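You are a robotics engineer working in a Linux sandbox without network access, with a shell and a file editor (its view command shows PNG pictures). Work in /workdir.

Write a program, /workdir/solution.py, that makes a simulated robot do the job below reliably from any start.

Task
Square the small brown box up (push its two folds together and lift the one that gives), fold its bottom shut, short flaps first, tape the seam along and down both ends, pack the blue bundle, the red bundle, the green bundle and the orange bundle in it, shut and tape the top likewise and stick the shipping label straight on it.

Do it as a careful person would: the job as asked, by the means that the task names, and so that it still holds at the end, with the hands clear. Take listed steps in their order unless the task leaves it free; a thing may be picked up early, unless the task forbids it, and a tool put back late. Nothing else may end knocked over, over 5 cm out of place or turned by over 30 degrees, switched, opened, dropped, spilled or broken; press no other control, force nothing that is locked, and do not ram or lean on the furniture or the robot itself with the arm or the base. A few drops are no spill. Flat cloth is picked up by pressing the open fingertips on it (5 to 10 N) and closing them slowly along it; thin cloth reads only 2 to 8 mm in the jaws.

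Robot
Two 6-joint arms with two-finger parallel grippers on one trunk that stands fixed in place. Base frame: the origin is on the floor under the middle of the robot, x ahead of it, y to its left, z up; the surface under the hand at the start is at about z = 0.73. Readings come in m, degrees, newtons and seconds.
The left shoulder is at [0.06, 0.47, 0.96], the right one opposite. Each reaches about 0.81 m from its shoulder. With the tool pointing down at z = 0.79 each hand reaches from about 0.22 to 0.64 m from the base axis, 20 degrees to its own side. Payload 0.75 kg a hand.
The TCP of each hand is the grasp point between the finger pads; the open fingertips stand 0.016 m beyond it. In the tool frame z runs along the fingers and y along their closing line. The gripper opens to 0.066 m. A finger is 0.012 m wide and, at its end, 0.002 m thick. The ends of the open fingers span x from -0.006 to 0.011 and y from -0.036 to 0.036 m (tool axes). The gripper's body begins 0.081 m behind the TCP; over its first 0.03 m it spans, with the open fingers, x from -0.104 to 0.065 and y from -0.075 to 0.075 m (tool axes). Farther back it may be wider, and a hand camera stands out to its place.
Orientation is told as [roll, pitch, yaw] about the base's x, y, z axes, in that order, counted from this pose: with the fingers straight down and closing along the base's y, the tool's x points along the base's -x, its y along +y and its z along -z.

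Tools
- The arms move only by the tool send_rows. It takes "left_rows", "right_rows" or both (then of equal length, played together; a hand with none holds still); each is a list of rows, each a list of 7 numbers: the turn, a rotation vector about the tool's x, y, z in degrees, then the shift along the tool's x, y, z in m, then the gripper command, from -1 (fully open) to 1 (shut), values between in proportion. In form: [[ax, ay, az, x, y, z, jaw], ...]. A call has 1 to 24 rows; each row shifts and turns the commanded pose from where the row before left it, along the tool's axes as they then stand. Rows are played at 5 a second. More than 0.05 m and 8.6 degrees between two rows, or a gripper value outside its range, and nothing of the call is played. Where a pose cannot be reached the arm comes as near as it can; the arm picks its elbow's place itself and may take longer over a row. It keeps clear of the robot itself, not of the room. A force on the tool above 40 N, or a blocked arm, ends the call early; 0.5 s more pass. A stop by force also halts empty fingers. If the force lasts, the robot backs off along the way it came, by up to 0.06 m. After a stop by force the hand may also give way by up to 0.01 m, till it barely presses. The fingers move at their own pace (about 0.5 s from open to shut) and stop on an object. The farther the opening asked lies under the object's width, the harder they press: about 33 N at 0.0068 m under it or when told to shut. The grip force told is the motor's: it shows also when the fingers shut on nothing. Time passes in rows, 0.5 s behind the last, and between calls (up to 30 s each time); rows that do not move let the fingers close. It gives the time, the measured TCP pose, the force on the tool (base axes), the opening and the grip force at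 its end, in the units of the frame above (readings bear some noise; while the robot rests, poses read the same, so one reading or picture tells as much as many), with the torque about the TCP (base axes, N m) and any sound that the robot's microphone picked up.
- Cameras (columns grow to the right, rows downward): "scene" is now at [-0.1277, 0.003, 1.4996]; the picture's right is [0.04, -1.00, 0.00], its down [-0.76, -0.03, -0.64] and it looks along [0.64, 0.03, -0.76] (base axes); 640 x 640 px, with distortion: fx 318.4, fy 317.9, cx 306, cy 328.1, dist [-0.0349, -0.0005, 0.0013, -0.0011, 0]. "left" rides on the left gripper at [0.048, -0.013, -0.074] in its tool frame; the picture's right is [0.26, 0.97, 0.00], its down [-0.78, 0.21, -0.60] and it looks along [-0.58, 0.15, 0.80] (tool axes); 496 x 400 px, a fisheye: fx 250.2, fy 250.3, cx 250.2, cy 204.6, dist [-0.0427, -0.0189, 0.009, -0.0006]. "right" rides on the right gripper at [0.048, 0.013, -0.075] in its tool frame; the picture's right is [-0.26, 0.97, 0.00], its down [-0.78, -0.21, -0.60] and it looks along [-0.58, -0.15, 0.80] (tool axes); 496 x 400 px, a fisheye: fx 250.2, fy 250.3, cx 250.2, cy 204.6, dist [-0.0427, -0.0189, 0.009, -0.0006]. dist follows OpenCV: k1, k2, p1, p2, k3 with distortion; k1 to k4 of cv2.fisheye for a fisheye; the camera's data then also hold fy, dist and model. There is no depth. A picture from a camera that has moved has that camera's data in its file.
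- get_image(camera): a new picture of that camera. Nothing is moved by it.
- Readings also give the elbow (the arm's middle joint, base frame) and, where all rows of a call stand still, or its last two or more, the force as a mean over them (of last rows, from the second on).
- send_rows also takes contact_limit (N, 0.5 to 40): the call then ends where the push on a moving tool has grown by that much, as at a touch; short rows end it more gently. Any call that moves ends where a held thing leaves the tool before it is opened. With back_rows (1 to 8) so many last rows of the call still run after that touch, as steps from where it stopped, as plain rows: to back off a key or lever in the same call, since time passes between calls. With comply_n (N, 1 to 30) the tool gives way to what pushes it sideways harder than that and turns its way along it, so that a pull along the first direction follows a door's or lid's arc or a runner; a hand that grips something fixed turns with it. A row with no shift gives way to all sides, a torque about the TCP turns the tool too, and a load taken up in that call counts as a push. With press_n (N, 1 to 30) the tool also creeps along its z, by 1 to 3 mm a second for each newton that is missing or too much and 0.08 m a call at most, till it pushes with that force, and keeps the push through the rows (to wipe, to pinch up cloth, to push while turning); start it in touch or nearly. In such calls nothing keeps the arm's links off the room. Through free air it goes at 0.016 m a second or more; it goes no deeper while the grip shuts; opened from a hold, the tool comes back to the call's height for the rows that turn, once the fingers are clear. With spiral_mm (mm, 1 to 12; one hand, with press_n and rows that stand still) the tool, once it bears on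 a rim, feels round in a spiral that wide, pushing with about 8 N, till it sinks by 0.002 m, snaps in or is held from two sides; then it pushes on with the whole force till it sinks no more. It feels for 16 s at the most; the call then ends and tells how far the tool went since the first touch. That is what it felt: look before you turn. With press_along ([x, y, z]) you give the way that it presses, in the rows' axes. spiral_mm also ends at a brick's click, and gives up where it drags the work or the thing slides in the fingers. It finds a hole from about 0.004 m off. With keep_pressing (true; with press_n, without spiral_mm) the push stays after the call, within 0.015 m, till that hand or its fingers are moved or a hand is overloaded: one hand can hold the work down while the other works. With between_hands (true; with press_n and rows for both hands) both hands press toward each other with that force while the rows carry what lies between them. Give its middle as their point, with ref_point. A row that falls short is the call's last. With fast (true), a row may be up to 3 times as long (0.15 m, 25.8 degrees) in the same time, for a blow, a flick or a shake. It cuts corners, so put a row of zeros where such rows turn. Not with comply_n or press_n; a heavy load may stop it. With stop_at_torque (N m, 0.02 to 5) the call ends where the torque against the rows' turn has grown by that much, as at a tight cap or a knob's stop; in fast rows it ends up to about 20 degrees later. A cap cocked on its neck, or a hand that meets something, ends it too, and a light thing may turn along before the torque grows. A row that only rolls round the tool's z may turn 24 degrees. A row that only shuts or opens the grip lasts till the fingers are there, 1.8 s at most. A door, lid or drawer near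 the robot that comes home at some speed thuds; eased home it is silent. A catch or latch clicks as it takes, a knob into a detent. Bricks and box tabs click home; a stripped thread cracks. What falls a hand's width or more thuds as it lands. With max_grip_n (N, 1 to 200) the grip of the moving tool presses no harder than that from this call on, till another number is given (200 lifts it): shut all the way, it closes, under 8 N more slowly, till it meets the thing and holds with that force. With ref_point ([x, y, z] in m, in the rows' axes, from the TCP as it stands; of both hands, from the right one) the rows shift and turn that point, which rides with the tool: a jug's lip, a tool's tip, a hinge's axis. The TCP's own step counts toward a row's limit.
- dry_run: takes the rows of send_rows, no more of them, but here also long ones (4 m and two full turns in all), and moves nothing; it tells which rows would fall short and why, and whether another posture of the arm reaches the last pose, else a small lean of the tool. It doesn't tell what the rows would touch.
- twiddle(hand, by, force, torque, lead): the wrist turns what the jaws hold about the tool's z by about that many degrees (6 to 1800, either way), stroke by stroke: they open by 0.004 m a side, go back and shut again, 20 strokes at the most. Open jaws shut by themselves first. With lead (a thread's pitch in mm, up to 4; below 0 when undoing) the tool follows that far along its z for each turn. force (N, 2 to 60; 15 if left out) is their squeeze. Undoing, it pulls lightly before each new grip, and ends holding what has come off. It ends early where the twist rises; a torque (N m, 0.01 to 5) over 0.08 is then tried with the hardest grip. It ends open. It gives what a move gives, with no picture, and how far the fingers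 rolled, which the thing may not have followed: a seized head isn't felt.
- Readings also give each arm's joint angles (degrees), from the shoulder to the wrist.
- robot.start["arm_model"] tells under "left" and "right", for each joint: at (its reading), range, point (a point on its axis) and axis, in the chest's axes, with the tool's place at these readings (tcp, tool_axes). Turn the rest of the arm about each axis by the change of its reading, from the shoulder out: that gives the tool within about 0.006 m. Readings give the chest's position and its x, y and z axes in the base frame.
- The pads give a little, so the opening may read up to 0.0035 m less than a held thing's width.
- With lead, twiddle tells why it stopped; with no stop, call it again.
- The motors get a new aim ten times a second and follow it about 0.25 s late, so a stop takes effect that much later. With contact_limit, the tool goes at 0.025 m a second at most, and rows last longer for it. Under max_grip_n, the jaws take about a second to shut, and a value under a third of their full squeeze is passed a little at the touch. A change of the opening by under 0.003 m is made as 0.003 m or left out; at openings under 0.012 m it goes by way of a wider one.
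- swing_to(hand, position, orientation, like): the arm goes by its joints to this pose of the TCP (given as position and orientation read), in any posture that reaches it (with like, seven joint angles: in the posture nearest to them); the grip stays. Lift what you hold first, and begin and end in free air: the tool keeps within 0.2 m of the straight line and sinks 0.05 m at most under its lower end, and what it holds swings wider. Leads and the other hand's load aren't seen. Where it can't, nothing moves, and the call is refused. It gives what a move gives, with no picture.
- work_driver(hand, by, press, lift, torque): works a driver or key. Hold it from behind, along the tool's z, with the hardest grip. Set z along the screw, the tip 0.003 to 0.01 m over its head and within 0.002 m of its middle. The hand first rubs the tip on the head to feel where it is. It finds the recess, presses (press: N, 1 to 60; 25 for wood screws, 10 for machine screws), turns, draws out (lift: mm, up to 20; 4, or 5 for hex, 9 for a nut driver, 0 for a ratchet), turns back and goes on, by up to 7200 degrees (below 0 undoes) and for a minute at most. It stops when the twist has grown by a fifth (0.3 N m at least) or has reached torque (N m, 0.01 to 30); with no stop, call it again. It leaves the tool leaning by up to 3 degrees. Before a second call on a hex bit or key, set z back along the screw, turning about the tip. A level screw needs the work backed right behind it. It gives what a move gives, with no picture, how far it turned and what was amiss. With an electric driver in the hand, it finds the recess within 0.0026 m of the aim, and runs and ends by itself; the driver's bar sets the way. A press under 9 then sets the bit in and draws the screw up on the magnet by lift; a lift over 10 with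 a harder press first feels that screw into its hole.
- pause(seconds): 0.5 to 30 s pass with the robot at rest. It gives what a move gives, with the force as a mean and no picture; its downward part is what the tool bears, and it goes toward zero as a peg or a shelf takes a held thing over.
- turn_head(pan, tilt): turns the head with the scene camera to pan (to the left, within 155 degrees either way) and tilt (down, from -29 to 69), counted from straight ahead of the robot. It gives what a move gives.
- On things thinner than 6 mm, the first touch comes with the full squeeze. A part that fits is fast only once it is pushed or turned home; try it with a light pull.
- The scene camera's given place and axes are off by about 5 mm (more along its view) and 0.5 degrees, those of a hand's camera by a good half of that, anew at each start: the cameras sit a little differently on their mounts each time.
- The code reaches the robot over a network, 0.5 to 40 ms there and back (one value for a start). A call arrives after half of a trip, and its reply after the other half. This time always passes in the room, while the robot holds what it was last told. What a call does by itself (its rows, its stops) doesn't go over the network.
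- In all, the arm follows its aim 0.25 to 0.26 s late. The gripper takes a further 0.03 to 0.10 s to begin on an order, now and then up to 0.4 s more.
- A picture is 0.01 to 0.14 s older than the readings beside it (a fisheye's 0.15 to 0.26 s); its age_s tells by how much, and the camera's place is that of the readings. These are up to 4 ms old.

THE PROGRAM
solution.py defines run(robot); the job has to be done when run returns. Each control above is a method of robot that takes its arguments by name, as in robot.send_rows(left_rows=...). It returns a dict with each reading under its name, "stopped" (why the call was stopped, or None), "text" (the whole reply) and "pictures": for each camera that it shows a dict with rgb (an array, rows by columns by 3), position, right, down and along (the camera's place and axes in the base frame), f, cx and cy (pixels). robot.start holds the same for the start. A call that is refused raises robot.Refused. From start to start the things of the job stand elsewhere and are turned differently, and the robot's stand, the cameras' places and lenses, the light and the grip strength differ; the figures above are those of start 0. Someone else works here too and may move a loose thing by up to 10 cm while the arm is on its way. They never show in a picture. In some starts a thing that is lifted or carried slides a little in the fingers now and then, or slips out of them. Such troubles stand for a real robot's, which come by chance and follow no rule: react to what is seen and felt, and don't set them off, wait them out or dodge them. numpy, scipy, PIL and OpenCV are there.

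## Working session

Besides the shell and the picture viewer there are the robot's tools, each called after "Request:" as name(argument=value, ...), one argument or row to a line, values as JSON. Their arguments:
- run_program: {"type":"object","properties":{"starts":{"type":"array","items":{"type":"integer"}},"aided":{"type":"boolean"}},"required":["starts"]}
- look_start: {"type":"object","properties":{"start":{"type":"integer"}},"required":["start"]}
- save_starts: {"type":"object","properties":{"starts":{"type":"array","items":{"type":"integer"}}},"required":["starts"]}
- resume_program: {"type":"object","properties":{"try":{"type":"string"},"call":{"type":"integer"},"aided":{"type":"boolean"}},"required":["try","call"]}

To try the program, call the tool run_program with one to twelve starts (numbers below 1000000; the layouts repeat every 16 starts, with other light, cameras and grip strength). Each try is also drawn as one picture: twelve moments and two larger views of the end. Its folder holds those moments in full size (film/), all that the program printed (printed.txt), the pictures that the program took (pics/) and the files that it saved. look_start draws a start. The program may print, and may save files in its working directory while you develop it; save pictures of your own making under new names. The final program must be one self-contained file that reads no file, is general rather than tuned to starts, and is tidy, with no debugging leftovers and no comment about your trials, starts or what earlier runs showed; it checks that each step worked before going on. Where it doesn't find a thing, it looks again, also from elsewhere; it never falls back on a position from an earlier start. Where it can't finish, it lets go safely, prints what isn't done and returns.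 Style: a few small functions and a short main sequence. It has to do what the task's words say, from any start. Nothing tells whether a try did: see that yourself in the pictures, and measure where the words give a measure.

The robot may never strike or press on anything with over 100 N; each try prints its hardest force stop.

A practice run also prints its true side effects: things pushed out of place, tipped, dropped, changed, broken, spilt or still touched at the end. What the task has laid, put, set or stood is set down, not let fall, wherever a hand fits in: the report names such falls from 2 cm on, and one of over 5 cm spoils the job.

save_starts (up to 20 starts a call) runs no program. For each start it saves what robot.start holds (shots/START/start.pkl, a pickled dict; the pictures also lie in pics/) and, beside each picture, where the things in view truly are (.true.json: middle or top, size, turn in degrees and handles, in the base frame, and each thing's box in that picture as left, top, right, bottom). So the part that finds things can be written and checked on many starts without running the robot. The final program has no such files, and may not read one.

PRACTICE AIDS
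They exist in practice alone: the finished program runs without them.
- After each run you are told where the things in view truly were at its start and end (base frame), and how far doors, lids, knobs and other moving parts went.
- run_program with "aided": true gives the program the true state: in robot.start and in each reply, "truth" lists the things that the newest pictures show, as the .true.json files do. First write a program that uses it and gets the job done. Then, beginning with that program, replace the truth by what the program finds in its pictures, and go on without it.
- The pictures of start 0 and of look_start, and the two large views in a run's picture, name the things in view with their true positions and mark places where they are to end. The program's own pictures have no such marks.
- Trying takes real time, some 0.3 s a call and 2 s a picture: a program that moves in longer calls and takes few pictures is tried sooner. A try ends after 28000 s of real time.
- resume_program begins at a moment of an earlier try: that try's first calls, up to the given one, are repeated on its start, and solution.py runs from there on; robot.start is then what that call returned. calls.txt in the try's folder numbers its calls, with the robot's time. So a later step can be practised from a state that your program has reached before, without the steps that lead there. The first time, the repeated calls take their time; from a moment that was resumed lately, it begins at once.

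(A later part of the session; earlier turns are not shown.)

View /tmp/m.png

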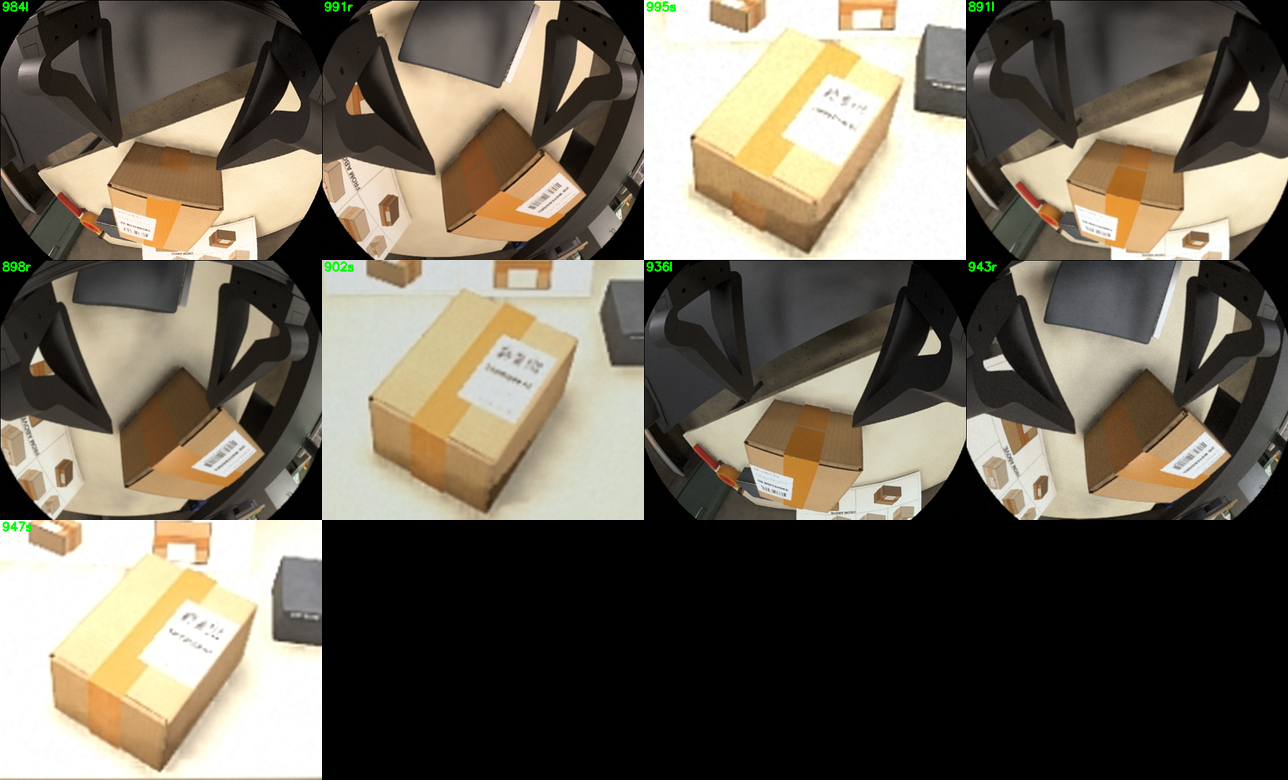

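```bash
cd /workdir; ls; ls dev; wc -l dev/*.py
```

```text
__pycache__
dev
pics
runs
shots
solution.py
start0
base.py
build.sh
crop.py
devtools.py
ed.py
ends.py
exp
fake.py
find.py
last.sh
layouts.py
lint.py
main.py
mont.py
motion.py
off.py
old
reach.py
res.sh
s1.py
s2.py
see.py
see.sh
slides.py
steps.py
stroke.py
sum.sh
t1.py
t2.py
t3.py
trace.py
vision.py
   122 dev/base.py
    12 dev/crop.py
    77 dev/devtools.py
    13 dev/ed.py
     9 dev/ends.py
    53 dev/fake.py
   183 dev/find.py
    36 dev/layouts.py
    11 dev/lint.py
    57 dev/main.py
    18 dev/mont.py
   269 dev/motion.py
    45 dev/off.py
    29 dev/reach.py
   319 dev/s1.py
   573 dev/s2.py
     8 dev/see.py
    19 dev/slides.py
   244 dev/steps.py
    26 dev/stroke.py
     9 dev/t1.py
    20 dev/t2.py
     5 dev/t3.py
    48 dev/trace.py
   182 dev/vision.py
  2387 total
```

```bash
cd /workdir; cat dev/base.py dev/motion.py
```

```text
from contextlib import suppress
from types import SimpleNamespace

import cv2
import numpy as np
from scipy.ndimage import convolve1d
from scipy.spatial.transform import Rotation as Rot

HANDS = ("left", "right")
DOWN = np.diag([-1.0, 1.0, -1.0])
X, Y, Z = np.eye(3)


def unit(v):
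    v = np.asarray(v, float)
    return v / np.linalg.norm(v)


def turned(vector):
    return cv2.Rodrigues(np.asarray(vector, float))[0]


def rot(axis, deg):
    return turned(unit(axis) * np.radians(deg))


def pose(p=(0, 0, 0), R=None):
    T = np.eye(4)
    T[:3, 3] = p
    if R is not None:
        T[:3, :3] = R
    return T


def inv(T):
    return pose(-T[:3, :3].T @ T[:3, 3], T[:3, :3].T)


def at(T, p):
    return np.asarray(p, float) @ T[:3, :3].T + T[:3, 3]


def shifted(T, d):
    return pose(T[:3, 3] + d, T[:3, :3])


def rpy(o):
    return Rot.from_euler("xyz", o, degrees=True).as_matrix() @ DOWN


def angles(R):
    return Rot.from_matrix(R @ DOWN).as_euler("xyz", degrees=True)


def rotvec(R):
    return cv2.Rodrigues(R)[0].ravel()


def aim(z, x=None, y=None):
    """Tool axes with the fingers along z and the x or y axis as near as can be to the one given."""
    z = unit(z)
    x = np.cross(y, z) if x is None else np.asarray(x, float) - z * np.dot(x, z)
    x = unit(x)
    return np.column_stack([x, np.cross(z, x), z])


def heading(T):
    return np.degrees(np.arctan2(T[1, 0], T[0, 0]))


def blend(A, B, s):
    turn = turned(s * rotvec(A[:3, :3].T @ B[:3, :3]))
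    return pose(A[:3, 3] + s * (B[:3, 3] - A[:3, 3]), A[:3, :3] @ turn)


def gap(A, B):
    return np.linalg.norm(A[:3, 3] - B[:3, 3]), np.degrees(np.linalg.norm(rotvec(A[:3, :3].T @ B[:3, :3])))


UPPER, FORE, HAND_LENGTH, KINK = np.hypot(0.3, 0.06), 0.3, 0.2, np.degrees(np.arctan2(0.06, 0.3))
LIMITS = np.array([[-175, 175], [-104, 70], [20, 178], [-175, 175], [-105, 126], [-175, 175]], float)
SIDE = {"left": -1, "right": 1}


def shoulder(h):
    return np.array([0.06, -0.47 * SIDE[h], 0.96])


def links(h, q):
    """Points and axes of the six joints, and the tool's pose, at these joint angles."""
    s = SIDE[h]
    R1 = rot(Z, s * q[0])
    R2 = R1 @ rot(Y, q[1])
    elbow = shoulder(h) + R2 @ [0.06, 0, 0.3]
    R3 = R2 @ rot(Y, q[2])
    wrist = elbow + FORE * R3[:, 2]
    R4 = R3 @ rot(Z, s * q[3])
    R5 = R4 @ rot(Y, q[4])
    R6 = R5 @ rot(Z, s * q[5])
    points = np.array([shoulder(h), shoulder(h), elbow, wrist, wrist, wrist])
    axes = np.array([s * Z, R1[:, 1], R1[:, 1], s * R3[:, 2], R4[:, 1], s * R5[:, 2]])
    return points, axes, pose(wrist + HAND_LENGTH * R6[:, 2], R6)


def postures(h, T):
    """Joint angles with the elbow up that put the tool at T: the two ways of the wrist."""
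    s = SIDE[h]
    w = T[:3, 3] - HAND_LENGTH * T[:3, 2] - shoulder(h)
    d = np.linalg.norm(w)
    c = (d * d - UPPER ** 2 - FORE ** 2) / (2 * UPPER * FORE)
    if abs(c) >= 1:
        return []
    bend = np.arccos(c)
    lean = np.arctan2(np.hypot(w[0], w[1]), w[2]) - np.arctan2(FORE * np.sin(bend), UPPER + FORE * c)
    q1, q2, q3 = np.degrees(np.arctan2(w[1], w[0])), np.degrees(lean) - KINK, np.degrees(bend) + KINK
    M = (rot(Z, q1) @ rot(Y, q2 + q3)).T @ T[:3, :3]
    a, b, g = np.degrees([np.arctan2(M[1, 2], M[0, 2]), np.arccos(np.clip(M[2, 2], -1, 1)), np.arctan2(M[2, 1], -M[2, 0])])
    return [np.array([s * q1, q2, q3, wrap(s * (a + k)), sign * b, wrap(s * (g + k))]) for k, sign in ((0, 1), (180, -1))]


def wrap(deg, period=360.0):
    return (deg + period / 2) % period - period / 2


MOST_LEAD = np.array([2.5, 1.0, 1.0, 1.5, 1.2, 1.0])
GIVE = np.array([0.73, 0.22, 0.25, 1.2, 0.6, 2.5])


class Failed(Exception):
    """A step that could not be done."""


def require(condition, trouble):
    if not condition:
        raise Failed(trouble)


def weight(h, q):
    """The moment of the arm's own weight about each joint, in units of its own."""
    points, axes, T = links(h, q)
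    masses = ((0.9, points[2], 1), (1.0, points[3], 2), (1.2, points[3] + 0.1 * T[:3, 2], 5))
    return sum(m * np.einsum("ij,ij->i", np.cross(c - points, -Z), axes) * (np.arange(6) <= last) for m, c, last in masses)


def lag(h, q, way):
    """How far each joint comes to rest behind its command, after moving this way."""
    g = weight(h, q)
    return way * np.array([0.3, 0.08 + 0.55 * abs(g[1]), 0.46, 0.17, 0.14, 0.28]) - g * [0, 1.03, 0.85, 4.2, 3.5, 0]


def along(way, s):
    i = min(int(s), len(way) - 2)
    return blend(way[i], way[i + 1], s - i)


def branch(h, way, near=None):
    """The degrees left to the joints' limits along a way, and the posture to begin it in."""
    path = [along(way, s) for s in np.linspace(0, len(way) - 1, 6 * len(way) - 5)] if len(way) > 1 else way
    found = [postures(h, T) for T in path]
    if not all(found):
        return -99.0, None
    ranked = []
    for first in found[0]:
        qs = [first]
        for options in found[1:]:
            qs.append(min((qs[-1] + wrap(q - qs[-1]) for q in options), key=lambda q: np.abs(q - qs[-1]).sum()))
        room = np.minimum(qs - LIMITS[:, 0], LIMITS[:, 1] - qs).min()
        ranked.append((min(room, 12) - (0 if near is None else np.abs(first - near).sum() / 500), room, first))
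    return max(ranked, key=lambda b: b[0])[1:]


def clear_of_trunk(T):
    x, _, z = at(T, -HAND_LENGTH * Z)
    return x > 0.2 or z > 0.92 + 1.5 * (0.19 - x)


def corners(*spans):
    return np.array(np.meshgrid(*spans)).reshape(3, -1).T


HAND = np.vstack([corners((-0.003, 0.009), (-0.036, 0.036), 0.017), corners((-0.026, 0.028), (-0.059, 0.059), -0.045),
                  corners((-0.035, 0.02), (-0.075, 0.075), (-0.1, -0.068)), corners((-0.11, -0.06), (-0.022, 0.022), (-0.135, -0.09)),
                  corners(0.062, (-0.03, 0.03), (-0.09, -0.065)), corners((-0.04, 0.04), (-0.04, 0.04), -0.23)])
REACH = 0.595
PARKED = np.array([0.0, -11, 104, 0, 87, 0])


class Arm:
    def __init__(self, name):
        self.name = name
        self.jaw = self.told_jaw = -1.0
        self.way, self.offset = np.zeros((2, 6))
        self.held, self.home, self.clear = np.zeros((0, 3)), None, 0.965
        self.reset(None, None, None)

    def true(self, q):
        return links(self.name, q + self.offset)[2]

    def correct(self, offset):
        self.offset = offset
        self.goal = self.true(self.q)

    def lowest(self, T):
        return at(T, np.vstack([HAND, self.held]))[:, 2].min()

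    def drawn_in(self, T):
        """T, shifted toward the shoulder if the arm is too short for it."""
        out = at(T, -HAND_LENGTH * Z) - shoulder(self.name)
        spare = np.sqrt(max(REACH ** 2 - out[2] ** 2, 0)) / np.hypot(*out[:2]) - 1
        return shifted(T, min(spare, 0) * out * [1, 1, 0])

    def aloft(self, T):
        """T, raised till the hand is above everything on the table."""
        return self.drawn_in(shifted(T, max(0, self.clear - self.lowest(T)) * Z))

    def solve(self, T, near):
        found = postures(self.name, T)
        require(found, f"the {self.name} hand does not reach {np.round(T[:3, 3], 3)}")
        return min((q - self.offset for q in found), key=lambda q: np.abs(q - near).sum())

    def follow(self, path):
        qs = [self.q]
        for T in path:
            qs.append(self.solve(T, qs[-1]))
        return np.array(qs[1:])

    def commands(self, path):
        """The poses to command for a path, with the joints' friction, sag and give under the load allowed for."""
        qs, told = self.follow(path), [self.told]
        for i, q in enumerate(qs, 1):
            points, axes, T = links(self.name, q)
            load, trim = (old + (new - old) * i / len(qs) for old, new in zip(self.lead, (self.load, self.trim)))
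            give = GIVE * np.einsum("ij,ij->i", np.cross(T[:3, 3] - points, load), axes)
            self.way, self.q = np.clip(self.way + (q - self.q) / 0.2, -1, 1), q
            told.append(links(self.name, q + lag(self.name, q, self.way) + trim + give)[2])
        self.goal, self.told, self.lead = path[-1], told[-1], (self.load, self.trim)
        return told

    def reset(self, q, goal, told):
        self.q, self.goal, self.told = q, goal, told
        self.lead = self.load, self.trim = np.zeros(3), np.zeros(6)


def row(A, B, jaw):
    step = inv(A) @ B
    return [*map(float, np.degrees(rotvec(step[:3, :3]))), *map(float, step[:3, 3]), float(jaw)]


class Rig:
    """The robot with what its hands were last told."""

    def __init__(self, robot):
        self.robot = robot
        self.read = dict(robot.start)
        self.arm, self.mount, self.heard = {h: Arm(h) for h in HANDS}, {}, ""

    def call(self, name, **args):
        reply = getattr(self.robot, name)(**args)
        self.read.update(reply)
        self.heard += reply.get("heard") or ""
        return reply

    def reading(self, h):
        return pose(self.read[h + "_position"], rpy(self.read[h + "_orientation"]))

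    def joints(self, h):
        coarse = np.delete(self.read[h + "_joint angles"], 2)
        fine = [q for q in postures(h, self.reading(h)) if np.abs(q - coarse).max() < 0.5]
        return fine[0] if fine else coarse

    def pose(self, h):
        return self.arm[h].true(self.joints(h))

    def goal(self, h):
        return self.arm[h].goal

    def force(self, h):
        return np.array(self.read[h + "_contact_force"])

    def opening(self, h):
        return self.read[h + "_opening"]

    def picture(self, camera):
        return self.call("get_image", camera=camera)["pictures"][camera]

    def swing(self, h, q):
        """Goes to a posture by the joints, through free air; this also makes the commanded pose known."""
        arm, now = self.arm[h], self.joints(h)
        way = np.clip((q - now) / 2, -1, 1)
        told = links(h, q + lag(h, q, way))[2]
        try:
            stopped = self.call("swing_to", hand=h, position=told[:3, 3].tolist(), orientation=angles(told[:3, :3]).tolist(),
                                like=np.insert(q, 2, 0).tolist())["stopped"]
        except self.robot.Refused:
            if arm.goal is None:
                raise
            return self.move(**{h: [arm.true(p) for p in np.linspace(now, q, 25)[1:]]})
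        arm.way = way
        arm.reset(q, arm.true(q), told)
        if stopped:
            self.halt([h], stopped)

    def travel(self, h, q):
        """Raises the hand and swings it to a posture, turning the wrist off to the side where it would dip."""
        arm = self.arm[h]
        if arm.goal is not None and arm.lowest(arm.goal) < arm.clear - 0.005:
            self.relax(h)
            self.move(**{h: arm.aloft(arm.goal)})
        now = self.joints(h)
        old, new = (np.r_[PARKED[:3], p[3:]] for p in (now, q))
        for route in ([now, q], [now, new, q], [now, old, q], [now, old, new, q]):
            if min(arm.lowest(arm.true(p)) for a, b in zip(route, route[1:]) for p in np.linspace(a, b, 15)) > arm.clear - 0.02:
                break
        for a, b in zip(route, route[1:]):
            for p in np.linspace(a, b, int(np.abs(b - a)[:5].max() / 65) + 2)[1:]:
                self.swing(h, p)

    def enter(self, h, way):
        """Comes down on the first pose of a way, in the posture that can follow all of it."""
        above = self.arm[h].aloft(way[0])
        room, q = branch(h, [above] + way, self.joints(h))
        require(room >= 0, f"the {h} arm cannot follow its way")
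        self.travel(h, q - self.arm[h].offset)
        if gap(above, way[0])[0] > 0.001:
            self.move(**{h: way[0]})

    def play(self, paths):
        """Sends rows that take the hands through the poses of their paths."""
        told = {h: self.arm[h].commands(path) for h, path in paths.items()}
        sizes = np.max([[np.max(np.divide(gap(A, B), [0.048, 8.3])) for A, B in zip(t, t[1:])] for t in told.values()], axis=0)
        marks = np.concatenate([[0]] + [i + np.linspace(0, 1, int(size) + 2)[1:] for i, size in enumerate(sizes)])
        jaws = {h: np.linspace(self.arm[h].told_jaw, self.arm[h].jaw, len(marks)) for h in paths}
        for first in range(0, len(marks) - 1, 24):
            line = {h: [along(t, s) for s in marks[first:first + 25]] for h, t in told.items()}
            reply = self.call("send_rows", **{h + "_rows": list(map(row, poses, poses[1:], jaws[h][first + 1:])) for h, poses in line.items()})
            for h in paths:
                self.arm[h].told_jaw = self.arm[h].jaw
            if reply["stopped"] or "out of reach" in reply["text"]:
                self.halt(paths, reply["stopped"] or "a pose is out of reach")

    def halt(self, hands, reason):
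        """After a stop the hands are told to be where they are."""
        for h in hands:
            q = self.joints(h)
            self.arm[h].reset(q, self.pose(h), links(h, q + lag(h, q, 0))[2])
        raise Failed(reason)

    def move(self, speed=0.18, spin=35.0, **ways):
        """Takes the hands through their waypoints together."""
        ways = {h: [self.goal(h)] + (list(w) if isinstance(w, list) else [w]) for h, w in ways.items()}
        legs = max(len(w) for w in ways.values()) - 1
        ways = {h: w + [w[-1]] * (legs + 1 - len(w)) for h, w in ways.items()}
        marks = np.linspace(0, legs, legs * max(1, 24 // legs) + 1)
        cost = np.full(len(marks) - 1, 1e-6)
        for h, w in ways.items():
            path = [along(w, s) for s in marks]
            turns = np.abs(np.diff(self.arm[h].follow(path), axis=0)).max(axis=1)
            cost = np.max([cost, turns / 60, *(np.array([gap(A, B) for A, B in zip(path, path[1:])]) / [speed, spin]).T], axis=0)
        clock = np.concatenate([[0], np.cumsum(cost)])
        where = np.interp(np.linspace(0, clock[-1], int(np.ceil(clock[-1] * 5)) + 1)[1:], clock, marks)
        self.play({h: [along(w, s) for s in where] for h, w in ways.items()})

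    def settle(self, *hands, within=0.0015, tries=3):
        """Trims the joints till the hands, in free air, rest at their goals."""
        for _ in range(tries):
            off = [h for h in hands if np.dot(gap(self.pose(h), self.goal(h)), [1, 0.001]) > within]
            if not off:
                return
            for h in off:
                arm = self.arm[h]
                miss = arm.q - self.joints(h)
                arm.way = np.where(np.abs(miss) > 0.12, np.clip(arm.way + np.sign(miss), -1, 1), arm.way)
                arm.trim = np.clip(arm.trim + 0.8 * miss, -3, 3)
            self.play({h: [self.goal(h)] for h in off})

    def insist(self, *hands, gain=0.8):
        """Makes up for the joints' give under a load, from the next move on."""
        for h in hands:
            arm = self.arm[h]
            arm.trim = np.clip(arm.trim + gain * (arm.q - self.joints(h)), -MOST_LEAD, MOST_LEAD)

    def relax(self, *hands):
        for h in hands:
            self.arm[h].trim, self.arm[h].load = np.zeros(6), np.zeros(3)

    def grip(self, force=200, **jaws):
        for h, jaw in jaws.items():
            self.arm[h].jaw = self.arm[h].told_jaw = jaw
        rows = {h + "_rows": [[0.0] * 6 + [float(jaw)]] for h, jaw in jaws.items()}
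        for _ in range(2):
            self.call("send_rows", max_grip_n=force, **rows)
```

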